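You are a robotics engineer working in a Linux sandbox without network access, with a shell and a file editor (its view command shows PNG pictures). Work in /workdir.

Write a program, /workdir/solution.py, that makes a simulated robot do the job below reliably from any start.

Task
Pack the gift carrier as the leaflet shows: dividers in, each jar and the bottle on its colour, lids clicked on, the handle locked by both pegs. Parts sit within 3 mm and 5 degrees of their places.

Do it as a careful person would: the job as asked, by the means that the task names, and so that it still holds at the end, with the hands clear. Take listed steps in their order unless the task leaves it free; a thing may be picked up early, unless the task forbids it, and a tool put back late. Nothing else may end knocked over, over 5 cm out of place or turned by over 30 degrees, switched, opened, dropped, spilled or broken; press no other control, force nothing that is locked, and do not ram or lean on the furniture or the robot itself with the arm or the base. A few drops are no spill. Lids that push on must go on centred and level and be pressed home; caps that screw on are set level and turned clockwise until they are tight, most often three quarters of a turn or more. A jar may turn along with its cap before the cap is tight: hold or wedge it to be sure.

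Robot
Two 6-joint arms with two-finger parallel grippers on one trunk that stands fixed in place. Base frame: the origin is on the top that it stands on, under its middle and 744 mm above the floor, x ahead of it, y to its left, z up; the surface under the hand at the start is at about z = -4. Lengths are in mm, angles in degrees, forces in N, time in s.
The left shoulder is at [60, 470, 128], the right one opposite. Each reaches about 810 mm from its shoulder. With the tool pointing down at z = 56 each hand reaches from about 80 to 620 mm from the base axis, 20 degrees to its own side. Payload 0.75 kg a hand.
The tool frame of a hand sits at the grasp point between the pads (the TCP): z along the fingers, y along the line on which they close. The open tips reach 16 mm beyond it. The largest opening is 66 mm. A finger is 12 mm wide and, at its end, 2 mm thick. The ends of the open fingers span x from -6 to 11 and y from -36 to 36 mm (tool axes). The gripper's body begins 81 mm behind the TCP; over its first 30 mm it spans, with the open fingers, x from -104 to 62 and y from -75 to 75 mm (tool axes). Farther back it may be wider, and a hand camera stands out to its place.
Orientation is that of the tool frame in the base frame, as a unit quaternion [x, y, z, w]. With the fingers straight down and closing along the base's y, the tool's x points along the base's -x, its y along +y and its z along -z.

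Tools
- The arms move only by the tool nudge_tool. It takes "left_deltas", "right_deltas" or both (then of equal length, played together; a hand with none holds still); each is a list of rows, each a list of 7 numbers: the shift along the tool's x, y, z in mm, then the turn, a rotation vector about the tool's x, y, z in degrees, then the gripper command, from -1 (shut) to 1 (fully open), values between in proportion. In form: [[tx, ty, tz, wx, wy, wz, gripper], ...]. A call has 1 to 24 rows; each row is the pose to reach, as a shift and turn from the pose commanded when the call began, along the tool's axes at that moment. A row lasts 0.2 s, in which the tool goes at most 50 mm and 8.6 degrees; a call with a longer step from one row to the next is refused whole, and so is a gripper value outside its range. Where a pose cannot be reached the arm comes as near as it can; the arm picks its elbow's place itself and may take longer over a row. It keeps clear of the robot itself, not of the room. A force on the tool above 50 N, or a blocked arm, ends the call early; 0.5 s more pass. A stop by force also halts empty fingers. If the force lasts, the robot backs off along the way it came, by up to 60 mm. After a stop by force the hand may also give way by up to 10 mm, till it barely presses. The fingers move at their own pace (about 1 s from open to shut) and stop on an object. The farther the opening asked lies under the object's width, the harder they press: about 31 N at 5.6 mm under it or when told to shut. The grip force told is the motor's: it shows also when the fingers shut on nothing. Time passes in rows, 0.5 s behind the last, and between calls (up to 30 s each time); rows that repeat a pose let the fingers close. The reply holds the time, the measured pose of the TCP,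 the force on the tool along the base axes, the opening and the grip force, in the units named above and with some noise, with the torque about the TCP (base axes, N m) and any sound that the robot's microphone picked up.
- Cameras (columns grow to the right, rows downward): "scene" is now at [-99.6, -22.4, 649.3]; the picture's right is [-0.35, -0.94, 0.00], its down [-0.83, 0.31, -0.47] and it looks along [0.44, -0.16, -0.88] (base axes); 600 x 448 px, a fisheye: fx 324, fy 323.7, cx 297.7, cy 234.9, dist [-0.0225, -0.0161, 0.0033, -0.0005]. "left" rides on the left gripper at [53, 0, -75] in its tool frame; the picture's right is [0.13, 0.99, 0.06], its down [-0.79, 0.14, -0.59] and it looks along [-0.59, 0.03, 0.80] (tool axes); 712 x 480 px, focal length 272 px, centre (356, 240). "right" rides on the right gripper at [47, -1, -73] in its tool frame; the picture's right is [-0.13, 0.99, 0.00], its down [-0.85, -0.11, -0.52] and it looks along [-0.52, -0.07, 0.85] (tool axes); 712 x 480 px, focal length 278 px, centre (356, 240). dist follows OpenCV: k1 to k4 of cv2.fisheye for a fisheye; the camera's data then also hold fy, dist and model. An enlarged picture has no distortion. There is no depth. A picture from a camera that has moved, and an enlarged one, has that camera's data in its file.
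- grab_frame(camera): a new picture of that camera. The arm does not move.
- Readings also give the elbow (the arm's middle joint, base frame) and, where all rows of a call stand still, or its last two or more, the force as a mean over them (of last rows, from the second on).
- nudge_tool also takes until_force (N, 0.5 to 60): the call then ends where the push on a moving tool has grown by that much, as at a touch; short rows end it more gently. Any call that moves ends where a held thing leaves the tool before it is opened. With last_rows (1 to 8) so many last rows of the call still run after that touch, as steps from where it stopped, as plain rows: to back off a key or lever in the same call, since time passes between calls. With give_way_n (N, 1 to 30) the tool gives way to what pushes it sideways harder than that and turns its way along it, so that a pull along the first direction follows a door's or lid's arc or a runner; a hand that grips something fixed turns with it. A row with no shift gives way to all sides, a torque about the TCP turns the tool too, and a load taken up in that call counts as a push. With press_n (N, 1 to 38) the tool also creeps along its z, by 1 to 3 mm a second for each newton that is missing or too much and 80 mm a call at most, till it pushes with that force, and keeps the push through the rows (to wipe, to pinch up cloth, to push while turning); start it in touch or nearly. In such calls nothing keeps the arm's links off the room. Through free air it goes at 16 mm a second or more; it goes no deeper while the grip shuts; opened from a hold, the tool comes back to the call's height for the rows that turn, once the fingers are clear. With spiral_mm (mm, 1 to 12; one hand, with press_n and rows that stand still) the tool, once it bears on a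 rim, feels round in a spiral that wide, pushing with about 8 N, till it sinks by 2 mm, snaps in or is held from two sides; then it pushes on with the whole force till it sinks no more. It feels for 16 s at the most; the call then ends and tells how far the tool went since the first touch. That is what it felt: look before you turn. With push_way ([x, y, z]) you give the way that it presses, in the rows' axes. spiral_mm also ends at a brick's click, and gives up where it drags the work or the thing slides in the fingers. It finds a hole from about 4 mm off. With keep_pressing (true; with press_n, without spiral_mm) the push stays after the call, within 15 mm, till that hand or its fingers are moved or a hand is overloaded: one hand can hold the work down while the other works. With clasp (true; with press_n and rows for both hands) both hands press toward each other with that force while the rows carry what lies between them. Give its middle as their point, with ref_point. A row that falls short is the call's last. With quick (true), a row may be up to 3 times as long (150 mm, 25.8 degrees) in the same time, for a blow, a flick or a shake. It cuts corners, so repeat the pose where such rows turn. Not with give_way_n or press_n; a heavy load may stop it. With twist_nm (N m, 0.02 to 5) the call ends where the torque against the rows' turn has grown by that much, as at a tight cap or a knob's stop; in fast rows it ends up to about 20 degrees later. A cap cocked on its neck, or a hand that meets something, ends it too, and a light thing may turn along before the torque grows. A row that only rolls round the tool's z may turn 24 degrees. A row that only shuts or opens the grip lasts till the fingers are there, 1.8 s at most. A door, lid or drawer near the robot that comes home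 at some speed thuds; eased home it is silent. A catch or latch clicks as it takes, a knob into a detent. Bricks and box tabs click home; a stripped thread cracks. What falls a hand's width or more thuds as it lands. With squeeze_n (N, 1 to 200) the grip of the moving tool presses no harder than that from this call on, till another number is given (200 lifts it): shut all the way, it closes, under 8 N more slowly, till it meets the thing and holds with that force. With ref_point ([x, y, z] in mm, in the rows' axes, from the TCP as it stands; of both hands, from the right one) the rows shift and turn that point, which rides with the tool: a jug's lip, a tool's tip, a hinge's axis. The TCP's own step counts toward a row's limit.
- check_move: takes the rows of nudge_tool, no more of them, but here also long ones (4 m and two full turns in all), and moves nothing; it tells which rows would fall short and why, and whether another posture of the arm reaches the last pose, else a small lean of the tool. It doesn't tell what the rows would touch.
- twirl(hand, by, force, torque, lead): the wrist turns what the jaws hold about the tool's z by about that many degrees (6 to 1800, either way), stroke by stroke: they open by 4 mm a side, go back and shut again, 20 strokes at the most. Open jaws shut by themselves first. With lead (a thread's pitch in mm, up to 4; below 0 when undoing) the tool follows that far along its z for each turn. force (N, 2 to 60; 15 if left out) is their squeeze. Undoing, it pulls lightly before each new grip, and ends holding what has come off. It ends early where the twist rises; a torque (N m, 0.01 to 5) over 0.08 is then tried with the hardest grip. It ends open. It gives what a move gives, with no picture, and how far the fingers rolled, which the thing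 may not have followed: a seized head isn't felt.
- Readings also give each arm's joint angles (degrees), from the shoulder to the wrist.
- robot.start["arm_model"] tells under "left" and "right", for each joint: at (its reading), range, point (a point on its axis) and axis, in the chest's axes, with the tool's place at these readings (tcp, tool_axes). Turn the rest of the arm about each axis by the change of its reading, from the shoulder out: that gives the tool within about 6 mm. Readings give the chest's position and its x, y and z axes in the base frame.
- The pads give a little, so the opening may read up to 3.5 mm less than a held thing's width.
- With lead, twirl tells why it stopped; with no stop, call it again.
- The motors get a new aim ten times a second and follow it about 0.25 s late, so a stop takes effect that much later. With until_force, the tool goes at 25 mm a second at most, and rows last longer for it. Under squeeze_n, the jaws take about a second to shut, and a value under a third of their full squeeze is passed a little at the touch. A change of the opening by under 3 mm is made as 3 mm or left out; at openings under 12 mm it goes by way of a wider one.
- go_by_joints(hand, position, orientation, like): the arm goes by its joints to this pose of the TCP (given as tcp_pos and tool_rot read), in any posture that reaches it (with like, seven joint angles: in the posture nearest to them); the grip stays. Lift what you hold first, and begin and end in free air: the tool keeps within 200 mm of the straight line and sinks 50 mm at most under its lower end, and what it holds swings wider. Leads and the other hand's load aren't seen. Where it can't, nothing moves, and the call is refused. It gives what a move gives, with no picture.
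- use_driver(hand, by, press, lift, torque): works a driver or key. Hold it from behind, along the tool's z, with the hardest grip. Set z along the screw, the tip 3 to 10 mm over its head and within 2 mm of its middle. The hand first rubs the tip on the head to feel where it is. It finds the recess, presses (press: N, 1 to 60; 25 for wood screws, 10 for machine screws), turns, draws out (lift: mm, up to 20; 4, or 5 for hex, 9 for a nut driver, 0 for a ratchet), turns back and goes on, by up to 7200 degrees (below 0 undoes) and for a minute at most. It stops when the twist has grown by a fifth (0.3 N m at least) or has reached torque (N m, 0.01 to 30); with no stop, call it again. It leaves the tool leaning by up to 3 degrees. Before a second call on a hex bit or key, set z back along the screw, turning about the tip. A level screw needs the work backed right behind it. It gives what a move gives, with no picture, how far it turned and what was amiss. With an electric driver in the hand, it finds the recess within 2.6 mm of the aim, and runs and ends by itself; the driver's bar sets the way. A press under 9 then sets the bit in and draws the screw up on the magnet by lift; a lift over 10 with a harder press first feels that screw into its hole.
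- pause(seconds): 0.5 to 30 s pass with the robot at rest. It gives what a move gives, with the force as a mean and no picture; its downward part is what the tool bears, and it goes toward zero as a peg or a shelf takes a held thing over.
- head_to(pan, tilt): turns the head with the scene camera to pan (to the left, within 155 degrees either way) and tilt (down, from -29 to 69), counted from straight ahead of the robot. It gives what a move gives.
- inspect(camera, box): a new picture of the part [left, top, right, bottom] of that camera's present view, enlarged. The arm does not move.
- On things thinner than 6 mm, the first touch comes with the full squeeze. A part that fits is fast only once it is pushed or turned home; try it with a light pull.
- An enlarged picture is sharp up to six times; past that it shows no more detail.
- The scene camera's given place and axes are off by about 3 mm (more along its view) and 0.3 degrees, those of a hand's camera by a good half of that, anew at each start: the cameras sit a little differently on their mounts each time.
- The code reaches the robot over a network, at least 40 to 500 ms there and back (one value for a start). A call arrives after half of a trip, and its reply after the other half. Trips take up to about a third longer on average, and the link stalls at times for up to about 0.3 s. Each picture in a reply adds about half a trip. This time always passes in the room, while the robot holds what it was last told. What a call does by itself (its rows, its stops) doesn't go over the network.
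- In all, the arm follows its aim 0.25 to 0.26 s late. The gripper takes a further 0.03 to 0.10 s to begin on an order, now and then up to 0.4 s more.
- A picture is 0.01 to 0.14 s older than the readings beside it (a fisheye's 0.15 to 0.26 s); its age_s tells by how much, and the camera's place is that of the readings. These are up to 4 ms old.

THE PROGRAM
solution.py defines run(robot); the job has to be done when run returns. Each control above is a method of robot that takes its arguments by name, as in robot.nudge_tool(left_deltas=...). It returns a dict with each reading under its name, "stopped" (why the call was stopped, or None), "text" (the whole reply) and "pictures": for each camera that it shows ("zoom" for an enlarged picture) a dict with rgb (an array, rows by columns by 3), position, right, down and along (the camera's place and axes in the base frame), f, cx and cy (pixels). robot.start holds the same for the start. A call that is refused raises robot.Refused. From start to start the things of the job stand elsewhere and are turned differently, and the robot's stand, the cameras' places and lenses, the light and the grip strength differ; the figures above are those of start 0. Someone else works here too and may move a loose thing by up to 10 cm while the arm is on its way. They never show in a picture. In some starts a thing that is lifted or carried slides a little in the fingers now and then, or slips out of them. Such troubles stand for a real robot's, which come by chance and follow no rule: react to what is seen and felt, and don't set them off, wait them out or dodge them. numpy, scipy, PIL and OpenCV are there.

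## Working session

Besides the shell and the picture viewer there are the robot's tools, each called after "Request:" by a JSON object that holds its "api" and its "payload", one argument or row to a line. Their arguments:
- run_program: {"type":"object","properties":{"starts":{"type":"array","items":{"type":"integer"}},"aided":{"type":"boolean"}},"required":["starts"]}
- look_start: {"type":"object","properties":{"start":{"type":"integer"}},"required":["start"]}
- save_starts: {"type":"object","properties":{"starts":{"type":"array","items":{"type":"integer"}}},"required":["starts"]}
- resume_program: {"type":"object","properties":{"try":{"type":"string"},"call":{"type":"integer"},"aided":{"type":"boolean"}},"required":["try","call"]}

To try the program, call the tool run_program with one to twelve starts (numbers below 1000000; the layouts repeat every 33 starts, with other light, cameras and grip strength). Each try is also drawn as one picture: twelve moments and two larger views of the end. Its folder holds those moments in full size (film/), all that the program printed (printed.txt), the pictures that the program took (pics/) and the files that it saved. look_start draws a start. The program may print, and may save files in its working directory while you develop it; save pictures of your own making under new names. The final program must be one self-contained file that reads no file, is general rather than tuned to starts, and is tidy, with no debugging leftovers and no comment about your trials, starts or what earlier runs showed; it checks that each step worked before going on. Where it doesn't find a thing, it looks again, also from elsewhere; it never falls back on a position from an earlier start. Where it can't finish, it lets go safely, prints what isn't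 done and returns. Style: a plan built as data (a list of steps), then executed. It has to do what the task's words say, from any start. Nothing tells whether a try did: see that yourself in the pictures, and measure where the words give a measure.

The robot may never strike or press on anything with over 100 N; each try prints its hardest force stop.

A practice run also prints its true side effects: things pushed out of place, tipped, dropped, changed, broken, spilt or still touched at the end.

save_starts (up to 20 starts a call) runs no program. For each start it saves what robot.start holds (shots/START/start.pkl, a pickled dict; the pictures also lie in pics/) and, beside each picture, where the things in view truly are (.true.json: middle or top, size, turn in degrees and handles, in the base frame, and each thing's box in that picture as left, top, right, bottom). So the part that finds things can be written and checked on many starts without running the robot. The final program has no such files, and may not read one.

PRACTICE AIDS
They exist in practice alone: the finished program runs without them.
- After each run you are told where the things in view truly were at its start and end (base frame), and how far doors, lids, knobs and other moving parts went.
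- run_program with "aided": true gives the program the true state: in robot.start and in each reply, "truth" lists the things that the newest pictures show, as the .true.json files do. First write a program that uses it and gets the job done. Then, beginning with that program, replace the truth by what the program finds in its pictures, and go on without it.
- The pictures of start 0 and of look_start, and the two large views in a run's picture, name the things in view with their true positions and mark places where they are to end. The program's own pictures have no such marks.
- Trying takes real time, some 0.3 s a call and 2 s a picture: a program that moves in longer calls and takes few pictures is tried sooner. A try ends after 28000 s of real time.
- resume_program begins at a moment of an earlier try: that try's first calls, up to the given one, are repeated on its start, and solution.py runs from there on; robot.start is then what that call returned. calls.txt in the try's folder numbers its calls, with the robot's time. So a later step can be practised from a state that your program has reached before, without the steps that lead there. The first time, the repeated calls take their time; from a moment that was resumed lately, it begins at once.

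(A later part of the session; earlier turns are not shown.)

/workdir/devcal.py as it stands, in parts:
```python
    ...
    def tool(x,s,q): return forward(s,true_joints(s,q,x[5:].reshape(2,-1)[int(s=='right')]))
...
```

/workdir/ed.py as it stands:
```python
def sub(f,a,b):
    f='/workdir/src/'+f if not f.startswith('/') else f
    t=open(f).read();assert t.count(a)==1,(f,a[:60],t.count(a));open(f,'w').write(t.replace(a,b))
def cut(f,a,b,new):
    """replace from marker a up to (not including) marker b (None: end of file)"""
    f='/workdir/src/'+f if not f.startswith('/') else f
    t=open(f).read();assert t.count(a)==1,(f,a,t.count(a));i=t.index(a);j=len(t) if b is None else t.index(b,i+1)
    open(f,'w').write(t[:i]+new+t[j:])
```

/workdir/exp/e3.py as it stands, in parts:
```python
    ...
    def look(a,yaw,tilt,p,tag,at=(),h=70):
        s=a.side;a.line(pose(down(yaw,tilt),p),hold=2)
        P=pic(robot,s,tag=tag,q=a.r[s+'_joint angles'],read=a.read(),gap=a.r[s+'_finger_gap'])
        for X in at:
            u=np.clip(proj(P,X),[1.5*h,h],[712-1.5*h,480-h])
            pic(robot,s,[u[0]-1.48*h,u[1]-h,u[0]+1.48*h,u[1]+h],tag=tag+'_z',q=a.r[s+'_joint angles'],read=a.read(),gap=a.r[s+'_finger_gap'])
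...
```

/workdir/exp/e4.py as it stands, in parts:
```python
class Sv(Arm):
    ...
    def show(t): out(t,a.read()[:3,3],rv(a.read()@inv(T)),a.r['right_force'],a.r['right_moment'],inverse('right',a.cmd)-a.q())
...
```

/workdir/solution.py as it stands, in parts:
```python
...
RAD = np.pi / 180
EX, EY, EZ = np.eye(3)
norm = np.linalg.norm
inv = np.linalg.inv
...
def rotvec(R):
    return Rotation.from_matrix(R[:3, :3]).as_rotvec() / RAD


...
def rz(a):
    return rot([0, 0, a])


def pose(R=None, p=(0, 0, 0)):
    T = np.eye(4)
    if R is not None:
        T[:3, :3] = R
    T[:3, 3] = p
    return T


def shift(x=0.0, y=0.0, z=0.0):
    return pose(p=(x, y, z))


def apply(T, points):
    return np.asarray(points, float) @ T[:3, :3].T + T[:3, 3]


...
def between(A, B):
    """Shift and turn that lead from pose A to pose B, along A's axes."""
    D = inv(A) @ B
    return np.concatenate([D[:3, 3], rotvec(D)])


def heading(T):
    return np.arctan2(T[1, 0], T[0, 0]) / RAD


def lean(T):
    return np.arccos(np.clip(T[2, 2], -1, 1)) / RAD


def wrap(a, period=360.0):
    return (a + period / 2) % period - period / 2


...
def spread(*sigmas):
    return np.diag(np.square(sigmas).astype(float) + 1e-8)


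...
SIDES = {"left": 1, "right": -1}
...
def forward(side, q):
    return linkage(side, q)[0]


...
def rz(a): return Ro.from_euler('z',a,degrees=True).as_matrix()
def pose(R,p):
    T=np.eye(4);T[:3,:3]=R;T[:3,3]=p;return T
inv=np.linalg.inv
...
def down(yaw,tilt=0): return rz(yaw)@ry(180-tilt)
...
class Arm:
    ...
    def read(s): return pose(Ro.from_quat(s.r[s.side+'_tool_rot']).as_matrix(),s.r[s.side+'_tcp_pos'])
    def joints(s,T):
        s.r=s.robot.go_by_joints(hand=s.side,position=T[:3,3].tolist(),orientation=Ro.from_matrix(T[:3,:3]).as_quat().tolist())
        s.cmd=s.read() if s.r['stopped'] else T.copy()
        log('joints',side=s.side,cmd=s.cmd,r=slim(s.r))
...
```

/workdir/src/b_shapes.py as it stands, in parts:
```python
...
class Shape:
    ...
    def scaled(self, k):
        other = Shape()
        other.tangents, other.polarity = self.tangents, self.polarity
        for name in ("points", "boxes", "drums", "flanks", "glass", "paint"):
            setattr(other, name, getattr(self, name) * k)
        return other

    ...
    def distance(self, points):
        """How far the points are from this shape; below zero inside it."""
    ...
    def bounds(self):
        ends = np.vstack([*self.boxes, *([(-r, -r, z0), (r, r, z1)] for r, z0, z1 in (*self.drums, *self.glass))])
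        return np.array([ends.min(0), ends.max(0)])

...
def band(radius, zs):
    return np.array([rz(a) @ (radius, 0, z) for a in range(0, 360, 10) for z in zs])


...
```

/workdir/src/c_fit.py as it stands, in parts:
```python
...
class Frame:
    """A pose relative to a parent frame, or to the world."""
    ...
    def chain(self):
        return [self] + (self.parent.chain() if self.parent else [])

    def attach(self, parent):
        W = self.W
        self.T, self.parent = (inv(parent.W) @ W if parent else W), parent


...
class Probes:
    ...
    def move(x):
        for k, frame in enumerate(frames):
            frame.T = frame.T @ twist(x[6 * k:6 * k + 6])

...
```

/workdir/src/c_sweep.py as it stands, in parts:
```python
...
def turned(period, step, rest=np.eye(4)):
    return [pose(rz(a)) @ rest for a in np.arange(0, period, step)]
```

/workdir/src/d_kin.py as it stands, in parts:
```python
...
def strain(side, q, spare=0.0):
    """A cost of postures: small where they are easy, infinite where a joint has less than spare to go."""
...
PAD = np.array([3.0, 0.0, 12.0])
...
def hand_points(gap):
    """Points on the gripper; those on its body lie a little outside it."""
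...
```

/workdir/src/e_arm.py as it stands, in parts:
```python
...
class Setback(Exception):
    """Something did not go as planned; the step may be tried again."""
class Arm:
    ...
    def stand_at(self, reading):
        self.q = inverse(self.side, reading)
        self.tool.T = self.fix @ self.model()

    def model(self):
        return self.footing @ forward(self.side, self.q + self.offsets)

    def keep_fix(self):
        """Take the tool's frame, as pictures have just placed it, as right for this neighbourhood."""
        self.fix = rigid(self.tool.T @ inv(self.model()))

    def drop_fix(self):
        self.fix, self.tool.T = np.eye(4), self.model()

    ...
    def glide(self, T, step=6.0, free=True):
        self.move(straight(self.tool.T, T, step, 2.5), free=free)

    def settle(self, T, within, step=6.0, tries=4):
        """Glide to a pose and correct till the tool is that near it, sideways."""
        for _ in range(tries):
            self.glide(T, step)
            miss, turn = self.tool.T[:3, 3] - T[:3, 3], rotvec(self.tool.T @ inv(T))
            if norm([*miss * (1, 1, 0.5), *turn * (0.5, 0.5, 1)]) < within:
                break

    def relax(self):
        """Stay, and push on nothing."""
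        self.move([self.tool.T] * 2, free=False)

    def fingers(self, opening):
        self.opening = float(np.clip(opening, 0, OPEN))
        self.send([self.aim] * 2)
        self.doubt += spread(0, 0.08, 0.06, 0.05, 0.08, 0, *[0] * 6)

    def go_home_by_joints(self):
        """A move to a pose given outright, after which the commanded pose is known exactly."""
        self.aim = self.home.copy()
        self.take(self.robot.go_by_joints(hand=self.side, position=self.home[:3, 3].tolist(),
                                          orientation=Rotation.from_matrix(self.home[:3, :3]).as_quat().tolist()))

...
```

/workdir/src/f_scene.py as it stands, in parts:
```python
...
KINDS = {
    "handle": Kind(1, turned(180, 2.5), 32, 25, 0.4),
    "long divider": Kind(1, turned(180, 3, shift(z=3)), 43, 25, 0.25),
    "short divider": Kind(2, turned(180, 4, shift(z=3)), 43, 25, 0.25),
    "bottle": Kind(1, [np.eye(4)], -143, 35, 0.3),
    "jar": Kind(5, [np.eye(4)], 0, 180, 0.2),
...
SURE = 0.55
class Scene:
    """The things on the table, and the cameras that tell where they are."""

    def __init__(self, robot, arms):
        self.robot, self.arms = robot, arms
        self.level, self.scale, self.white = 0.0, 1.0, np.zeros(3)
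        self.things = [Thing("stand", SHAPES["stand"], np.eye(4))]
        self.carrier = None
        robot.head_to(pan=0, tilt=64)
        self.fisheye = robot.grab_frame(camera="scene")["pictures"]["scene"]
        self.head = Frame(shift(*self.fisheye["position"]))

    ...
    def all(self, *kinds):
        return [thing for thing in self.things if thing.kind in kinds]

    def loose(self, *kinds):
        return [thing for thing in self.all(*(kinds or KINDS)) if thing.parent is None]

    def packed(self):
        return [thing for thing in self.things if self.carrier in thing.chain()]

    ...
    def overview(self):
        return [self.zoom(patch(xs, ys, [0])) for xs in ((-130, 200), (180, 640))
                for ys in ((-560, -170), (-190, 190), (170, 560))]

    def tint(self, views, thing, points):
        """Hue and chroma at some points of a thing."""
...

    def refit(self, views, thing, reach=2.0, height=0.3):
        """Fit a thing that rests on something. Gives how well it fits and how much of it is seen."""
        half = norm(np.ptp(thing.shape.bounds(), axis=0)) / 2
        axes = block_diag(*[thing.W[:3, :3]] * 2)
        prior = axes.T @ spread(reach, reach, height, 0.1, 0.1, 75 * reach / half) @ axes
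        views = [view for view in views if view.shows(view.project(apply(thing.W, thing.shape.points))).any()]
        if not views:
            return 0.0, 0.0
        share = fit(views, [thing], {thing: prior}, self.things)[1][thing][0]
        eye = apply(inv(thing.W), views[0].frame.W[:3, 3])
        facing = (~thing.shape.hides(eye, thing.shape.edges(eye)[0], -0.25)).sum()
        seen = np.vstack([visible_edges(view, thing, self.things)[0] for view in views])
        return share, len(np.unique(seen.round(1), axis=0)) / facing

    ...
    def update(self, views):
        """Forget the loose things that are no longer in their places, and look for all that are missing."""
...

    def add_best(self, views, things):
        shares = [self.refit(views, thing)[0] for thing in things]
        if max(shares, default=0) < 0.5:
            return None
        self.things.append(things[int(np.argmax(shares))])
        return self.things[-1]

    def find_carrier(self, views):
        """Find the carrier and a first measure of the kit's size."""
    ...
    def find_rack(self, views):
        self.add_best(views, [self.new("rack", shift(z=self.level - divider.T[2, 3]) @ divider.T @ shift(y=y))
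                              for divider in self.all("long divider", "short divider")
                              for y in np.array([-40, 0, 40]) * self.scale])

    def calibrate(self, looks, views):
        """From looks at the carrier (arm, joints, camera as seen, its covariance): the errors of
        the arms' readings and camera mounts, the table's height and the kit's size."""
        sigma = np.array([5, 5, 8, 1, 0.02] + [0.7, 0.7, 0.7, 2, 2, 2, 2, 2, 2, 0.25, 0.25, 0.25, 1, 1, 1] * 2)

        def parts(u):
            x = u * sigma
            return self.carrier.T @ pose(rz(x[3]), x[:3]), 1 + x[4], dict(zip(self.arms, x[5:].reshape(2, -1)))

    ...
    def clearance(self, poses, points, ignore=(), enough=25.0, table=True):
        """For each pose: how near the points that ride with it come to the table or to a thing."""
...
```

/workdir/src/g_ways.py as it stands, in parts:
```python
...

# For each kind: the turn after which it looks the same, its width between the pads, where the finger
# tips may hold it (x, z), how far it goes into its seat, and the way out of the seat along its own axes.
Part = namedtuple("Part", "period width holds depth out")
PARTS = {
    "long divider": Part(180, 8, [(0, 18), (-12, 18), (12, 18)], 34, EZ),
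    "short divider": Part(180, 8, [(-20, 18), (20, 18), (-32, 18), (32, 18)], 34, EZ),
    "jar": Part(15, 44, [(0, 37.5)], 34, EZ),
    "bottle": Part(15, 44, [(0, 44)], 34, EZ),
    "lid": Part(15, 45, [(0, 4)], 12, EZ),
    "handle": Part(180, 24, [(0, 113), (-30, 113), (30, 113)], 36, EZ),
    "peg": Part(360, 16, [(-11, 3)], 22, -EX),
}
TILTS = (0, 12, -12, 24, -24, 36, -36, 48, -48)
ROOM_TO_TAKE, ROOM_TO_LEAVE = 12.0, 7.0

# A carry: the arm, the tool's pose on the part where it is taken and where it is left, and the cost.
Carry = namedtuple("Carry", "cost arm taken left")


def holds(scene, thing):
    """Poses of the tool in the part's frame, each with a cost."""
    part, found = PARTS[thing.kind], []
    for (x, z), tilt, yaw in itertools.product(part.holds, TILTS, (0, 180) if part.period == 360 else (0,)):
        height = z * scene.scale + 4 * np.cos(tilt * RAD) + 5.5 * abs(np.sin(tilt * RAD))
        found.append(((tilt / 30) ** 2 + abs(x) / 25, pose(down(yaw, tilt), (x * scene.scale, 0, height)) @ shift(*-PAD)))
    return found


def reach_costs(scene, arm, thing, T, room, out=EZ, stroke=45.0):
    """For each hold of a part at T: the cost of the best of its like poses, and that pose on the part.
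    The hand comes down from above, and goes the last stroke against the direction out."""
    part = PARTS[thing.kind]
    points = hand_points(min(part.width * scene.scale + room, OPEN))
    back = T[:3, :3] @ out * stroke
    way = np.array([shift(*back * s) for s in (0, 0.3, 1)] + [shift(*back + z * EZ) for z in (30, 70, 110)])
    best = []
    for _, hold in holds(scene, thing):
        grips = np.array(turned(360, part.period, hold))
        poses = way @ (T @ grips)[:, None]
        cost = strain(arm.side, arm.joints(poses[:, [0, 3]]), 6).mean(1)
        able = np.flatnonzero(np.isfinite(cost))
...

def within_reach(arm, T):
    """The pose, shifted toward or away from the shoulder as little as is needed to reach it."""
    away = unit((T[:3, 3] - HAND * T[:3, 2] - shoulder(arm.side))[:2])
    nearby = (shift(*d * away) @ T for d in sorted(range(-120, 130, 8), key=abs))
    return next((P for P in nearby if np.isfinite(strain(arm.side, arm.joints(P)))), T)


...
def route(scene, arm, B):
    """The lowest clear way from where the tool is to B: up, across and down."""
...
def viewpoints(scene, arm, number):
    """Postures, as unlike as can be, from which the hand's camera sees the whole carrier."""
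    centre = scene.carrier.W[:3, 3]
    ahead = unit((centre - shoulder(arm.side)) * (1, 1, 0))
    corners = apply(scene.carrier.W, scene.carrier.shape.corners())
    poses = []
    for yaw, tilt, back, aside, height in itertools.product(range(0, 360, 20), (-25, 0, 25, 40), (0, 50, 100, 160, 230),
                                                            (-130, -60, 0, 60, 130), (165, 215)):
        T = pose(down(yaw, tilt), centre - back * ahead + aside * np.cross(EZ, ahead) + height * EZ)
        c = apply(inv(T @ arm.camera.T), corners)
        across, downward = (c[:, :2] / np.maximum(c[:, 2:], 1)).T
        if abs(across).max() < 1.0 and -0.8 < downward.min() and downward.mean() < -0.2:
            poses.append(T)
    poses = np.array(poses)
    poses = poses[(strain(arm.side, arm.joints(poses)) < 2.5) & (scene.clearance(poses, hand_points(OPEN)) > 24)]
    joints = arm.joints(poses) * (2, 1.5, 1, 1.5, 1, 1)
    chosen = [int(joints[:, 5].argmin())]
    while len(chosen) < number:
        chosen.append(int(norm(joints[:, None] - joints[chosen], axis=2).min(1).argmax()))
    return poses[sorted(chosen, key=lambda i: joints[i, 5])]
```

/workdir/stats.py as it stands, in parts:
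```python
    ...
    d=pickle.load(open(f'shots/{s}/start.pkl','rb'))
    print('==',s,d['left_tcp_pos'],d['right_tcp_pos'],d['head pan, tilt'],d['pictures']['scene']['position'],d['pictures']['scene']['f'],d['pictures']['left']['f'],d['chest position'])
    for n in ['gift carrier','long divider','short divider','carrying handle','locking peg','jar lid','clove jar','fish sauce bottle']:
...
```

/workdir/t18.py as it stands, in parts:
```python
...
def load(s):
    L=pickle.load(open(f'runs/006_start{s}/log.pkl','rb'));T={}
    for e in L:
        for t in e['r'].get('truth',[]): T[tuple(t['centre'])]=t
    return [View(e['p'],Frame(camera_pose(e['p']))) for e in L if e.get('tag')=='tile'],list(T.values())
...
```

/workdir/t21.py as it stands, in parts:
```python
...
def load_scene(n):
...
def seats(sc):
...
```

```bash
cd /workdir && python3 - <<'E'
from ed import *
sub('g_ways.py','strain(arm.side, arm.joints(poses)) < 2.5','strain(arm.side, arm.joints(poses), 6) < 2.5')
cut('g_ways.py','# For each kind: the turn','def within_reach','''# For each kind: the turn after which it looks the same, its width between the pads, where the finger
# tips may hold it (x, z), how far it goes into its seat, the way out of the seat along its own axes,
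# how far off it may be where it goes in, and the push (N) that seats it.
Part = namedtuple("Part", "period width holds depth out play push")
PARTS = {
    "long divider": Part(180, 8, [(0, 18), (-12, 18), (12, 18)], 34, EZ, 0.5, 4),
    "short divider": Part(180, 8, [(-20, 18), (20, 18), (-32, 18), (32, 18)], 34, EZ, 0.5, 4),
    "jar": Part(15, 44, [(0, 37.5)], 34, EZ, 2.0, 0),
    "bottle": Part(15, 44, [(0, 44)], 34, EZ, 2.0, 0),
    "lid": Part(15, 45, [(0, 4)], 13, EZ, 0.6, 36),
    "handle": Part(180, 24, [(0, 113), (-30, 113), (30, 113)], 36, EZ, 0.6, 4),
    "peg": Part(360, 16, [(-11, 3)], 21.4, -EX, 0.8, 4),
}
TILTS = (0, 12, -12, 24, -24, 36, -36, 48, -48)
ROOM_TO_TAKE, ROOM_TO_LEAVE = 12.0, 7.0

# A carry: the tool's pose on the thing where it is taken and where it is left, and where that is.
Carry = namedtuple("Carry", "cost arm thing taken left place")


def holds(scene, thing):
    """Poses of the tool in the part's frame, each with a cost."""
    part, found = PARTS[thing.kind], []
    for (x, z), tilt, yaw in itertools.product(part.holds, TILTS, (0, 180) if part.period == 360 else (0,)):
        height = z * scene.scale + 4 * np.cos(tilt * RAD) + 5.5 * abs(np.sin(tilt * RAD))
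        pads = pose(down(yaw, tilt), (x * scene.scale, 0, height))
        found.append(((tilt / 30) ** 2 + abs(x) / 25, pads @ shift(*-PAD)))
    return found


def reach_costs(scene, thing, T, seated=False, ignore=()):
    """For each arm and each hold of a part at T: the cost of the best of its like poses, and that pose.
    The hand comes down from above, and at a seat it goes the last stroke the way the part goes in."""
    part = PARTS[thing.kind]
    points = hand_points(min(part.width * scene.scale + (ROOM_TO_LEAVE if seated else ROOM_TO_TAKE), OPEN))
    back = T[:3, :3] @ part.out * (part.depth + 12) if seated else 45 * EZ
    way = np.array([shift(*back * s) for s in (0, 0.3, 1)] + [shift(*back + z * EZ) for z in (30, 70, 110)])
    best = []
    for arm, (own, hold) in itertools.product(scene.arms, holds(scene, thing)):
        grips = np.array(turned(360, part.period, hold))
        poses = way @ (T @ grips)[:, None]
        cost = own / 2 + strain(arm.side, arm.joints(poses[:, [0, 3]]), 6).mean(1)
        able = np.flatnonzero(np.isfinite(cost))
        if len(able):
            gaps = scene.clearance(poses[able].reshape(-1, 4, 4), points, [thing, *ignore]).reshape(len(able), -1)
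            cost[able] += np.where(gaps.min(1) > 0.6, (10 / np.maximum(gaps, 0.6)) @ (0.5, 0.5, 0.5, 1, 1, 1), np.inf)
        best.append((cost.min(), arm, grips[cost.argmin()]))
    return best


def best_carry(thing, starts, ends, place=None):
    return min((Carry(take + leave, arm, thing, taken, left, place)
                for (take, arm, taken), (leave, _, left) in zip(starts, ends)), key=lambda carry: carry.cost)


def free_places(scene, thing, near, room, number=3):
    """Poses on the table, not far from a point, where the part would have most room."""
    rests = np.array(turned(PARTS[thing.kind].period, 45))
    footprint = thing.shape.points[::4] * (1, 1, 0) + 5 * EZ
    places = []
    for x, y in itertools.product(range(60, 500, 30), range(-390, 400, 30)):
        poses = shift(x, y, scene.level) @ rests
        gaps = scene.clearance(poses, footprint, [thing], room, table=False)
        good = gaps > max(15, 0.6 * gaps.max())
        if good.any():
            places.append((gaps[good].mean() - 0.06 * norm((x, y) - np.array(near)), poses[good]))
    chosen = []
    for _, poses in sorted(places, key=lambda place: -place[0]):
        if len(chosen) < number and all(norm(poses[0, :2, 3] - other[0, :2, 3]) > 70 for other in chosen):
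            chosen.append(poses)
    return [T for poses in chosen for T in poses]


def carry_toward(scene, thing, seat, ignore=()):
    """The best carry to a seat, or to a place on the table from where a new hold gets there."""
    starts, ends = reach_costs(scene, thing, thing.W, False, ignore), reach_costs(scene, thing, seat, True, ignore)
    options = [best_carry(thing, starts, ends)]
    if options[0].cost > 22 and all(np.isfinite([cost for cost, _, _ in costs]).any() for costs in (starts, ends)):
        for place in free_places(scene, thing, (140, 0), 45):
            stop = reach_costs(scene, thing, place)
            first = best_carry(thing, starts, stop, place)
            options.append(first._replace(cost=max(first.cost, best_carry(thing, stop, ends).cost) + 8))
    return min(options, key=lambda carry: carry.cost)


def plan_carry(scene, thing, seat):
    """The next carry that helps to get a part to its seat; it may be of a neighbour that is in the way."""
    options = [carry_toward(scene, thing, seat)]
    for other in scene.loose("handle", "bottle", "jar", "lid", "peg"):
        near = other.shape.distance(apply(inv(other.W), [thing.W[:3, 3], seat[:3, 3]])).min() < 150
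        if options[0].cost > 28 and near and other is not thing:
            eased = carry_toward(scene, thing, seat, [other]).cost + 18
            if eased < options[0].cost:
                starts = reach_costs(scene, other, other.W)
                for place in free_places(scene, other, other.W[:2, 3], 130):
                    aside = best_carry(other, starts, reach_costs(scene, other, place), place)
                    options.append(aside._replace(cost=eased + 0.1 * aside.cost))
    best = min(options, key=lambda carry: carry.cost)
    if not np.isfinite(best.cost):
        raise Setback(f"no hand can take the {thing.kind} to its place")
    return best


''')
E
cat > src/h_hands.py <<'E'
# ---------------------------------------------------------------- taking, carrying and seating

def travel(scene, arm, T):
    """Take a hand to a pose, with the other one out of the way."""
    for other in scene.arms:
        if other is not arm:
            park(scene, other)
    arm.drop_fix()
    arm.move(route(scene, arm, T))


def park(scene, arm):
    arm.drop_fix()
    if norm(arm.tool.T[:3, 3] - arm.home[:3, 3]) > 40:
        arm.move(route(scene, arm, arm.home))


def study_arms(scene, views):
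    """Look at the carrier from many postures, and so learn where the hands truly are."""
    shots = []
    for arm in scene.arms:
        for T in viewpoints(scene, arm, 7):
            travel(scene, arm, T)
            shots.append((arm, arm.view(), arm.q))
    for arm in scene.arms:
        park(scene, arm)
    for priors in ([spread(9, 9, 9, 3, 3, 3), spread(3, 3, 3, 1, 1, 1)], [spread(3, 3, 3, 1, 1, 1)]):
        looks = []
        for arm, view, q in shots:
            view.frame = camera = Frame(arm.footing @ forward(arm.side, q + arm.offsets) @ arm.camera.T)
            for prior in priors:
                covariances, shares = fit([view], [scene.carrier], {camera: prior}, scene.things)
            if shares[scene.carrier][0] > SURE:
                looks.append((arm, q, inv(scene.carrier.W) @ camera.W, covariances[camera]))
        scene.calibrate(looks, views)
    if min(sum(look[0] is arm for look in looks) for arm in scene.arms) < 3:
        raise Setback("the hands' cameras do not show the carrier well enough")


def top_of(thing):
    return apply(thing.W, thing.shape.corners())[:, 2].max()


def check_hold(arm):
    """Raise a setback if the fingers have shut on nothing."""
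    if arm.gap < PARTS[arm.held.kind].width * 0.9 - 4:
        raise Setback(f"the {arm.held.kind} is not in the fingers")


def locate(scene, arm, thing):
    """Find, with the hand's camera, just where the hand is against a thing that rests."""
    view, before = arm.view(), thing.T
    for coarse, reach in ((True, 4.0), (False, 1.5)):
        priors = {thing: scene.resting(thing, reach, 1.0), arm.tool: spread(0.3, 0.3, 1.0, 0.3, 0.3, 0.1)}
        share, count = fit([view], [thing], priors, scene.things, coarse)[1][thing]
    if share < SURE or count < 25:
        thing.T = before
        raise Setback(f"the {thing.kind} is not where it was seen")
    arm.keep_fix()


def take(scene, carry):
    """Grip a thing and lift it."""
    arm, thing = carry.arm, carry.thing
    width = PARTS[thing.kind].width * scene.scale
    arm.opening = min(width + ROOM_TO_TAKE, OPEN)
    rise = top_of(thing) + 32 - (thing.W @ carry.taken)[2, 3]
    travel(scene, arm, shift(z=rise) @ thing.W @ carry.taken)
    locate(scene, arm, thing)
    arm.settle(shift(z=rise - 10) @ thing.W @ carry.taken, 1.5)
    arm.settle(thing.W @ carry.taken, 0.8)
    arm.fingers(0)
    if not width - 4.5 < arm.gap < width + 2.5:
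        raise Setback(f"the fingers did not shut on the {thing.kind}")
    thing.attach(arm.pads)
    thing.T = thing.T @ carry.taken @ inv(carry.left)
    squared = inv(arm.pads.T) @ inv(carry.left)
    thing.T = pose(squared[:3, :3], (thing.T[0, 3], squared[1, 3], thing.T[2, 3]))
    arm.held = thing
    arm.glide(shift(z=30) @ arm.tool.T, free=False)
    check_hold(arm)


def watch(scene, arm, seat, reach=1.0):
    """Find, with two cameras, just how the held thing lies in the fingers and against its seat."""
    thing, carrier = arm.held, scene.carrier
    check_hold(arm)
    around = scene.packed() if seat.parent else []
    hand = arm.view()
    zoom = scene.zoom(np.vstack([apply(t.W, t.shape.corners()) for t in (thing, *around)]))
    priors = {arm.pads: spread(*np.multiply((3, 0.7, 3, 1.5, 5, 1), reach))}
    if around:
        priors[carrier] = scene.resting(carrier, 2 * reach, 0.05)
        if fit([zoom], [carrier], {carrier: priors[carrier]}, scene.things)[1][carrier][0] < SURE:
            raise Setback("the carrier is not where it was seen")
        priors[arm.tool] = spread(0.7, 0.7, 0.5, 0.15, 0.15, 0.2)
        if seat.parent is not carrier:
            priors[seat.parent] = scene.resting(seat.parent, 1.0, 0.1)
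    fit([hand, zoom], [thing], {arm.pads: priors[arm.pads]}, scene.things)
    shares = fit([hand, zoom], [thing, *seat.chain()[1:]], priors, scene.things, coarse=False)[1]
    arm.keep_fix()
    if shares[thing][0] < 0.4:
        raise Setback(f"the {thing.kind} is not to be seen in the fingers")


def nearest_like(thing, T):
    """Of the poses in which a part would look as at T, the one nearest to its own."""
    period = PARTS[thing.kind].period
    turn = heading(inv(T) @ thing.W)
    return T @ pose(rz(turn if period < 180 else turn - wrap(turn, period)))


def let_go(scene, arm, parent=None):
    """Open the fingers and draw them back."""
    thing = arm.held
    arm.relax()
    thing.attach(parent)
    arm.held, arm.pads.T = None, shift(*PAD)
    arm.fingers(PARTS[thing.kind].width * scene.scale + ROOM_TO_LEAVE)
    arm.glide(shift(z=top_of(thing) + 32 - arm.tool.T[2, 3]) @ arm.tool.T, free=False)


def set_down(scene, arm, place):
    """Stand the held thing on the table."""
    thing = arm.held

    def tool_at(height):
        return shift(z=height) @ place @ inv(thing.W) @ arm.tool.T

    travel(scene, arm, tool_at(15))
    watch(scene, arm, Frame(place))
    arm.glide(tool_at(-3), 2, free=False)
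    let_go(scene, arm)
    thing.T = place
    locate(scene, arm, thing)


def insert(scene, arm, seat):
    """Bring the held part to its seat, feel it in and press it home."""
    thing = arm.held
    part, rng = PARTS[thing.kind], np.random.default_rng(0)
    mouth = part.depth * scene.scale

    def tool_at(height, aside=(0, 0, 0)):
        return seat.W @ shift(*part.out * height + aside) @ inv(thing.W) @ arm.tool.T

    def way_left():
        corners = thing.shape.corners()
        return ((apply(inv(seat.W) @ thing.W, corners) - corners) @ part.out).max()

    travel(scene, arm, tool_at(mouth + 10))
    watch(scene, arm, seat)
    for attempt in range(16):
        aside = np.cross(part.out, rng.normal(size=3)) * min(0.06 * attempt, 0.6)
        arm.settle(tool_at(mouth + 3, aside), part.play, 3)
        arm.glide(tool_at(mouth - 6, aside), 2, free=False)
        watch(scene, arm, seat, 0.4)
        if way_left() < mouth - 2:
            break
        arm.glide(tool_at(mouth + 9), 4, free=False)
    else:
        raise Setback(f"the {thing.kind} does not go in")
    for attempt in range(8):
        aside = np.cross(part.out, rng.normal(size=3)) * min(0.5 * attempt, 1.5)
        arm.glide(tool_at(0, aside), 3, free=False)
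        arm.move([tool_at(-1, aside)] * (2 + part.push // 5), -part.push * seat.W[:3, :3] @ part.out, free=False)
        if way_left() < 1.5:
            break
        arm.glide(tool_at(way_left() + 4), 3, free=False)
    else:
        raise Setback(f"the {thing.kind} does not go home")
    let_go(scene, arm, seat.parent)


def measure(scene, arm, thing, seat):
    """How far, in mm and in degrees, a part that was let go is from its seat."""
    views = [arm.view(), scene.zoom(np.vstack([apply(t.W, t.shape.corners()) for t in scene.packed()]))]
    priors = {thing: spread(1.5, 1.5, 1.5, 2, 2, 1), scene.carrier: scene.resting(scene.carrier, 1.0, 0.05),
              arm.tool: spread(0.7, 0.7, 0.5, 0.15, 0.15, 0.2)}
    share = fit(views, [thing, scene.carrier], priors, scene.things, coarse=False)[1][thing][0]
    miss = between(nearest_like(thing, seat.W), thing.W)
    return (norm(miss[:3]), norm(miss[3:])) if share > 0.4 else (np.inf, np.inf)


E
cat > src/i_job.py <<'E'
# ---------------------------------------------------------------- the job

# A step puts a part of some kind (and hue) at a seat, given in the frame of the carrier or of the
# part of an earlier step.
Step = namedtuple("Step", "name kind seat on hue", defaults=(None, None))


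def survey(robot):
    arms = [Arm(robot, side) for side in SIDES]
    for arm in arms:
        arm.go_home_by_joints()
    scene = Scene(robot, arms)
    views = scene.overview()
    scene.find_carrier(views)
    scene.update(views)
    study_arms(scene, views)
    scene.things = [thing for thing in scene.things if thing.kind not in KINDS]
    scene.update(views)
    scene.find_rack(views)
    return scene, views


def make_plan(scene, views):
    """The steps of the leaflet, with the colours that the carrier's cells show."""
    def seat(x, y, z, yaw=0):
        return pose(rz(yaw), np.multiply((x, y, z), scene.scale))

    hues = {cell: scene.tint(views, scene.carrier, (band(10, [FLOOR + 0.4]) + (*cell, 0)) * scene.scale)[0]
            for cell in CELLS}
    blue = min(CELLS, key=lambda cell: abs(wrap(hues[cell] - KINDS["bottle"].hue)))
    cells = sorted((cell for cell in CELLS if cell != blue), key=lambda cell: cell[1] == blue[1])
    plan = [Step("long divider", "long divider", seat(0, 0, FLOOR))]
    plan += [Step(f"short divider {i}", "short divider", seat(x, 0, FLOOR, 90)) for i, x in enumerate((-30, 30), 1)]
    plan += [Step(f"jar {i}", "jar", seat(*cell, FLOOR), hue=hues[cell]) for i, cell in enumerate(cells, 1)]
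    plan += [Step("bottle", "bottle", seat(*blue, FLOOR))]
    plan += [Step(f"lid {i}", "lid", seat(0, 0, 49), on=f"jar {i}") for i in range(1, 6)]
    plan += [Step("handle", "handle", seat(0, 0, 8.3))]
    plan += [Step(f"peg {i}", "peg", seat(x, 0, 20.6, yaw)) for i, (x, yaw) in enumerate(((-116.5, 0), (116.5, 180)), 1)]
    return plan


def choose(scene, step, plan, done):
    """The loose parts that would do for a step."""
    things = scene.loose(step.kind)
    if step.hue is not None and things:
        steps = [other for other in plan if other.kind == step.kind and other.name not in done]
        unlike = abs(wrap(np.subtract.outer([other.hue for other in steps], [thing.hue for thing in things])))
        things = [things[j] for i, j in zip(*linear_sum_assignment(unlike ** 2)) if steps[i] is step]
    if not things:
        raise Setback(f"no {step.kind} for it is to be seen")
    return things


def perform(scene, step, plan, done):
    seat = Frame(step.seat, done[step.on] if step.on else scene.carrier)
    for _ in range(4):
        carry = min((plan_carry(scene, thing, seat.W) for thing in choose(scene, step, plan, done)),
                    key=lambda carry: carry.cost)
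        take(scene, carry)
        if carry.place is None:
            break
        set_down(scene, carry.arm, carry.place)
    insert(scene, carry.arm, seat)
    miss, turn = measure(scene, carry.arm, carry.thing, seat)
    done[step.name] = carry.thing


def run(robot):
    scene, views = survey(robot)
    plan, done = make_plan(scene, views), {}
    execute(scene, plan, done)


def execute(scene, plan, done):
    for step in plan:
        if step.name not in done:
            perform(scene, step, plan, done)
E
python3 - <<'E'
from ed import *
cut('f_scene.py','    def refit(','        views = [view for view in views if','''    @staticmethod
    def resting(thing, reach, height):
        """The covariance, along its own axes, of a thing that may have slid on what it rests on."""
        half = norm(np.ptp(thing.shape.bounds(), axis=0)) / 2
        axes = block_diag(*[thing.W[:3, :3]] * 2)
        turn = 0.1 if len(thing.shape.drums) and abs(thing.W[2, 2]) > 0.9 else 75 * reach / half
        return axes.T @ spread(reach, reach, height, 0.05, 0.05, turn) @ axes

    def refit(self, views, thing, reach=2.0, height=0.3):
        """Fit a thing that rests on something. Gives how well it fits and how much of it is seen."""
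        prior = self.resting(thing, reach, height)
''')
E
cat > hooks.py <<'E'


# ================= DEV HOOKS (not part of the final program)
import pickle as _pk, io as _io, time as _tm, traceback as _tb, os as _os, base64 as _b64, zlib as _zl
np.set_printoptions(precision=2, suppress=True, linewidth=250, floatmode='fixed', sign=' ')
class _S: n = 0; t = 0.0; depth = 0; replies = []; scene = None; out = 'log.txt'; fits = 0; save = True; state = None; heard = ''
def _log(*a):
    with open(_S.out, 'a') as f: print('%4d %5.0f' % (_S.n, _S.t), ' ' * _S.depth, *a, file=f)
class _Rob:
    def __init__(s, r): s._r = r; s.start = r.start; s.Refused = r.Refused
    def __getattr__(s, name):
        def call(**k):
            r = getattr(s._r, name)(**k); _S.n += 1; _S.t = r.get('t', _S.t)
            slim = {a: b for a, b in r.items() if a != 'pictures'}
            slim['pictures'] = {c: {a: b for a, b in p.items() if a != 'rgb'} for c, p in r.get('pictures', {}).items()}
            for p in r.get('pictures', {}).values(): p['n'] = _S.n
            if _S.save:
                with open('replies.pkl', 'ab') as f: _pk.dump((_S.n, name, k, slim), f)
            if 'head pan, tilt' in r['text']:
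                extra = [l for l in r['text'].split('\n') if l.strip() and not l.startswith(('t:', 'left_', 'right_', 'chest', 'head pan'))]
                if extra: _log('TEXT', ' | '.join(extra)[:300])
            return r
        return call
def _dump(obj):
    class P(_pk.Pickler):
        def persistent_id(s, o):
            if isinstance(o, type) and globals().get(o.__name__) is o: return ('cls', o.__name__)
            if isinstance(o, _Rob): return ('robot',)
            if isinstance(o, np.ndarray) and o.dtype == np.uint8: return ('zeros', o.shape)
            if isinstance(o, Shape):
                for k, b in SHAPES.items():
                    if b.tangents is o.tangents: return ('shape', k, float(o.bounds()[1, 2] / b.bounds()[1, 2]))
    f = _io.BytesIO(); P(f, 4).dump(obj); return f.getvalue()
def _load(data, robot):
    class U(_pk.Unpickler):
        def persistent_load(s, p):
            return {'cls': lambda: globals()[p[1]], 'robot': lambda: robot, 'zeros': lambda: np.zeros(p[1], np.uint8), 'shape': lambda: SHAPES[p[1]].scaled(p[2])}[p[0]]()
    return U(_io.BytesIO(data)).load()
def _brief(x):
    if isinstance(x, Thing): return '%s@%s' % (x.kind, x.W[:3, 3].round().astype(int).tolist())
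    if isinstance(x, Arm): return x.side
    if isinstance(x, Step): return x.name
    if isinstance(x, Carry): return '%s %s cost %.1f tilt %.0f %s q%s' % (x.arm.side, _brief(x.thing), x.cost, 180 - lean(x.taken), 'seat' if x.place is None else x.place[:2, 3].round().tolist(), x.arm.joints(x.thing.W @ x.taken).round().astype(int).tolist())
    return ''
def _wrap(name, after=None):
    if name not in globals(): return
    f = globals()[name]
    def g(*a, **k):
        _log('>' + name, *[b for b in map(_brief, a) if b])
        if _S.save and not any(isinstance(x, list) and x and isinstance(x[0], View) for x in a):
            with open('snaps.pkl', 'ab') as o: _pk.dump((_S.n, name, _dump((a, k, _S.state))), o)
        _S.depth += 1
        try: r = f(*a, **k)
        except Setback as e:
            if not hasattr(e, 'told'): _log('SETBACK', e); e.told = 1
            raise
        finally: _S.depth -= 1
        if after: after(r, *a)
        return r
    globals()[name] = g
def _frame_name(fr):
    if isinstance(fr, Thing): return fr.kind
    for a in _S.scene.arms:
        for n in ('tool', 'pads', 'camera'):
            if getattr(a, n) is fr: return n
    return 'head' if fr is _S.scene.head else 'frame'
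_fit = fit
def fit(views, things, priors, others=(), coarse=True):
    before = {f: f.T.copy() for f in priors}
    r = _fit(views, things, priors, others, coarse)
    if not _S.fits:
        _log('fit', [v.n for v in views], ' '.join('%s %.2f/%d' % (t.kind, *s) for t, s in r[1].items()), '|', ' '.join('%s%s' % (_frame_name(f), between(T, f.T).round(1).tolist()) for f, T in before.items()).replace(', ', ' '))
    return r
def _patch(cls, name, before=None, after=None):
    f = getattr(cls, name)
    def g(*a, **k):
        if before: before(*a, **k)
        try: return f(*a, **k)
        finally:
            if after: after(*a, **k)
    setattr(cls, name, g)
_patch(View, '__init__', lambda s, p, fr: setattr(s, 'n', p.get('n', 0)))
_patch(Scene, '__init__', lambda s, *a: setattr(_S, 'scene', s))
def _quiet(d): return lambda *a, **k: setattr(_S, 'fits', _S.fits + d)
for _n in ('update', 'add_best'): _patch(Scene, _n, _quiet(1), _quiet(-1))
_patch(Scene, 'update', None, lambda s, *a, **k: _log('scene', ' '.join(_brief(t).replace(' ', '') + ('h%.0f' % t.hue if t.kind == 'jar' else '') + ('L%.0f' % lean(t.W) if lean(t.W) > 8 else '') for t in s.things[1:] if t.parent is None)))
_patch(Scene, 'calibrate', None, lambda s, looks, v: _log('calib', len(looks), 'k %.4f' % s.scale, s.carrier.T[:3, 3], *[(a.offsets, between(a.told_mount, a.camera.T), a.footing[:3, 3]) for a in s.arms],
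    'res', np.std([between(s.carrier.T @ c, a.footing @ forward(a.side, q + a.offsets) @ a.camera.T) for a, q, c, _ in looks], axis=0)))
_patch(Arm, 'move', None, lambda s, poses, push=(0, 0, 0), free=True: _log('mv', len(poses), poses[-1][:3, 3].round(1), 'miss', s.tool.T[:3, 3] - poses[-1][:3, 3], rotvec(s.tool.T @ inv(poses[-1])), 'gap', s.gap, *(['push', np.array(push)] if norm(push) else [])))
_patch(Arm, 'fingers', None, lambda s, o: _log('fingers %.1f' % o, s.gap))
def _rel(r, scene, arm, seat, *a): _log('  rel', between(seat.W, arm.held.W), 'pads', between(shift(*PAD), arm.pads.T), 'fix', between(arm.model(), arm.tool.T))
_wrap('watch', _rel)
_wrap('measure', lambda r, scene, arm, thing, seat: _log('  MEASURED', thing.kind, between(nearest_like(thing, seat.W), thing.W)))
_wrap('make_plan', lambda r, *a: _log('hues', [round(s.hue) for s in r if s.hue is not None]))
for _n in ('perform', 'take', 'locate', 'insert', 'set_down', 'let_go', 'recover', 'search_table', 'press_home', 'centre', 'inspect_all', 'free_hand', 'hand_over'): _wrap(_n)
_execute = execute
def execute(*a):
    _S.state = a; _S.scene = a[0]
    return _execute(*a)
_run = run
def run(robot):
    robot = _Rob(robot); t0 = _tm.process_time()
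    try:
        if _RESUME:
            execute(*_load(_zl.decompress(_b64.b64decode(_RESUME)), robot)[2])
        else: _run(robot)
    except Exception:
        _log(_tb.format_exc()); print(_tb.format_exc()[-400:])
    print('calls', _S.n, 'cpu %.0f' % (_tm.process_time() - t0))
_RESUME = None
E
cat > build.py <<'E'
import glob,sys,pickle,zlib,base64
def records(f):
    with open(f,'rb') as o:
        while True:
            try: yield pickle.load(o)
            except EOFError: return
if __name__=='__main__':
    t=''.join(open(f).read() for f in sorted(glob.glob('/workdir/src/*.py'))).rstrip()+'\n'
    if sys.argv[1]!='final': t+=open('/workdir/hooks.py').read()
    if sys.argv[1]=='resume':
        s=[d for n,name,d in records(f'/workdir/runs/{sys.argv[2]}/snaps.pkl') if n==int(sys.argv[3])][0]
        t+='_RESUME = %r\n'%base64.b64encode(zlib.compress(s))
    for f in sys.argv[2:]:
        if f.endswith('.py'): t+=open(f).read()
    open('/workdir/solution.py','w').write(t);compile(t,'solution.py','exec');print(t.count('\n'),'lines')
E
python3 build.py dev; python3 - <<'E'
from t21 import *
sc=load_scene(5)
for a in sc.arms:
    t=time.time();P=viewpoints(sc,a,7);print(time.time()-t);print(a.joints(P).round(),P[:,:3,3].round())
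    for T in P: print(len(route(sc,a,T)),end=' ');a.stand_at(T)
for n in (5,11,13):
    sc=load_scene(n);th,S=seats(sc)[0];t=time.time();c=plan_carry(sc,th,sc.carrier.W@S);print(time.time()-t,c.cost,c.thing.kind,c.thing.T[:2,3],heading(c.thing.T),c.place[:2,3],heading(c.place))
E
```

```text
1677 lines
0.19075632095336914
[[ -79.00   28.00   54.00    0.00   98.00 -159.00]
 [-108.00   -5.00  119.00   43.00   71.00 -105.00]
 [ -45.00   14.00   79.00  -18.00  105.00  -47.00]
 [ -72.00    3.00   90.00   -0.00   87.00    8.00]
 [ -48.00   28.00   54.00   -0.00   98.00   52.00]
 [ -81.00   19.00   72.00   25.00   85.00   98.00]
 [  -9.00   -8.00  122.00  -37.00   84.00  121.00]] [[157.00 -10.00 207.00]
 [ 85.00 133.00 157.00]
 [281.00 165.00 207.00]
 [174.00 111.00 207.00]
 [389.00 107.00 207.00]
 [219.00  21.00 207.00]
 [285.00 312.00 157.00]]
28 17 16 14 12 14 16 0.19317388534545898
[[  76.00   20.00   71.00  -21.00   76.00 -122.00]
 [  45.00   47.00   33.00   24.00  109.00 -109.00]
 [  30.00  -17.00  121.00   37.00   54.00  -66.00]
 [  60.00   21.00   65.00   -0.00   94.00   20.00]
 [ 110.00   -4.00  107.00  -41.00   80.00   99.00]
 [  91.00   44.00   38.00  -24.00  105.00  106.00]
 [  50.00   30.00   54.00   13.00   74.00  149.00]] [[ 254.00    2.00  207.00]
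 [ 374.00  -47.00  157.00]
 [ 306.00 -214.00  207.00]
 [ 290.00  -67.00  207.00]
 [  65.00 -115.00  207.00]
 [ 134.00   52.00  157.00]
 [ 393.00   -1.00  207.00]]
31 13 14 11 12 28 14 2.494406223297119 23.473775070368877 handle [ 379.70  237.47] 87.83396331151725 [ 480.00  390.00] 135.0
5.821509599685669 24.53195911294106 handle [ 444.78  200.87] 75.6650134077043 [ 480.00  270.00] 90.0
2.2716259956359863 23.552989443708988 handle [ 382.80  206.31] 78.64114721145893 [ 480.00  390.00] 135.0
```

Request:
{"api": "run_program", "payload": {
  "starts": [4,1],
  "aided": true
}}

```text
start 4: the program ran to its end; ended at 253 s after 138 calls; force stops 0; side effects: none; picture: runs/011_start4/film.png
truly, at the start (base frame, mm): gift carrier middle [291.0, 27.0, 18.0], turned -92.0 degrees; long divider middle [236.0, 257.0, 17.0], turned 108.0 degrees; short divider middle [198.0, 245.0, 17.0], turned 108.0 degrees; short divider middle [160.0, 232.0, 17.0], turned 108.0 degrees; star anise jar middle [387.0, -262.0, 27.0], turned 162.0 degrees; cinnamon jar middle [363.0, -155.0, 27.0], turned -86.0 degrees; clove jar middle [444.0, -361.0, 27.0], turned -59.0 degrees; cardamom jar middle [449.0, -186.0, 27.0], turned 42.0 degrees; coriander jar middle [271.0, -283.0, 27.0], turned -94.0 degrees; fish sauce bottle middle [212.0, -359.0, 43.0], turned -12.0 degrees; carrying handle middle [396.0, 200.0, 59.0], turned -83.0 degrees; locking peg middle [443.0, -76.0, 4.0], turned 61.0 degrees; locking peg middle [192.0, -188.0, 4.0], turned 102.0 degrees; jar lid middle [112.0, -66.0, 3.0], turned -55.0 degrees; jar lid middle [472.0, 386.0, 3.0], turned -91.0 degrees; jar lid middle [83.0, -296.0, 3.0], turned 173.0 degrees
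truly, at the end (base frame, mm): gift carrier middle [291.0, 26.0, 18.0], turned -92.0 degrees; long divider middle [291.0, 26.0, 23.0], turned 88.0 degrees; short divider middle [290.0, -3.0, 23.0], turned -2.0 degrees; short divider middle [292.0, 57.0, 23.0], turned 178.0 degrees; star anise jar middle [387.0, -262.0, 27.0], turned 162.0 degrees; cinnamon jar middle [363.0, -155.0, 27.0], turned -86.0 degrees; clove jar middle [390.0, -323.0, 27.0], turned -60.0 degrees; cardamom jar middle [449.0, -186.0, 27.0], turned 42.0 degrees; coriander jar middle [271.0, -283.0, 27.0], turned -94.0 degrees; fish sauce bottle middle [212.0, -359.0, 43.0], turned -12.0 degrees; carrying handle middle [396.0, 200.0, 59.0], turned -83.0 degrees; locking peg middle [443.0, -76.0, 4.0], turned 61.0 degrees; locking peg middle [192.0, -188.0, 4.0], turned 102.0 degrees; jar lid middle [112.0, -66.0, 3.0], turned -55.0 degrees; jar lid middle [472.0, 386.0, 3.0], turned -91.0 degrees; jar lid middle [83.0, -296.0, 3.0], turned 173.0 degrees
in g
    try: r = f(*a, **k)
             ~^^^^^^^^^
  File "solution.py", line 1375, in take
    locate(scene, arm, thing)
    ~~~~~~^^^^^^^^^^^^^^^^^^^
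  File "solution.py", line 1620, in g
    try: r = f(*a, **k)
             ~^^^^^^^^^
  File "solution.py", line 1364, in locate
    raise Setback(f"the {thing.kind} is not where it was seen")
<run_path>.Setback: the jar is not where it was seen

calls 138 cpu 30

start 1: the program ran to its end; ended at 323 s after 157 calls; force stops 0; side effects: gift anise is still touched; picture: runs/011_start1/film.png
truly, at the start (base frame, mm): gift carrier middle [297.0, 101.0, 15.0], turned 87.0 degrees; long divider middle [331.0, 333.0, 14.0], turned 92.0 degrees; short divider middle [292.0, 331.0, 14.0], turned 92.0 degrees; short divider middle [253.0, 329.0, 14.0], turned 92.0 degrees; star anise jar middle [342.0, -157.0, 23.0], turned -91.0 degrees; cinnamon jar middle [397.0, -216.0, 23.0], turned -173.0 degrees; clove jar middle [444.0, -125.0, 23.0], turned -151.0 degrees; cardamom jar middle [429.0, -322.0, 23.0], turned 113.0 degrees; coriander jar middle [370.0, -88.0, 23.0], turned -95.0 degrees; fish sauce bottle middle [321.0, -273.0, 39.0], turned 168.0 degrees; carrying handle middle [444.0, 208.0, 55.0], turned -100.0 degrees; locking peg middle [150.0, 329.0, 1.0], turned 84.0 degrees; locking peg middle [96.0, -224.0, 1.0], turned 13.0 degrees; jar lid middle [180.0, 55.0, 1.0], turned 55.0 degrees; jar lid middle [127.0, -90.0, 1.0], turned -5.0 degrees; jar lid middle [397.0, 421.0, 1.0], turned -98.0 degrees
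truly, at the end (base frame, mm): gift carrier middle [297.0, 101.0, 15.0], turned 87.0 degrees; long divider middle [297.0, 101.0, 20.0], turned 87.0 degrees; short divider middle [298.0, 131.0, 20.0], turned 177.0 degrees; short divider middle [296.0, 71.0, 20.0], turned 177.0 degrees; star anise jar middle [324.0, 43.0, 42.0], turned -94.0 degrees; cinnamon jar middle [397.0, -216.0, 23.0], turned -173.0 degrees; clove jar middle [444.0, -125.0, 23.0], turned -151.0 degrees; coriander jar middle [370.0, -88.0, 23.0], turned -95.0 degrees; fish sauce bottle middle [321.0, -273.0, 39.0], turned 168.0 degrees; carrying handle middle [444.0, 208.0, 55.0], turned -100.0 degrees; locking peg middle [150.0, 329.0, 1.0], turned 84.0 degrees; locking peg middle [96.0, -224.0, 1.0], turned 13.0 degrees; jar lid middle [180.0, 55.0, 1.0], turned 55.0 degrees; jar lid middle [127.0, -90.0, 1.0], turned -5.0 degrees; jar lid middle [397.0, 421.0, 1.0], turned -98.0 degrees; jar lid middle [294.0, -69.0, 1.0], turned -82.0 degrees
0, in g
    try: r = f(*a, **k)
             ~^^^^^^^^^
  File "solution.py", line 1553, in perform
    insert(scene, carry.arm, seat)
    ~~~~~~^^^^^^^^^^^^^^^^^^^^^^^^
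  File "solution.py", line 1620, in g
    try: r = f(*a, **k)
             ~^^^^^^^^^
  File "solution.py", line 1477, in insert
    raise Setback(f"the {thing.kind} does not go home")
<run_path>.Setback: the jar does not go home

calls 157 cpu 30
```

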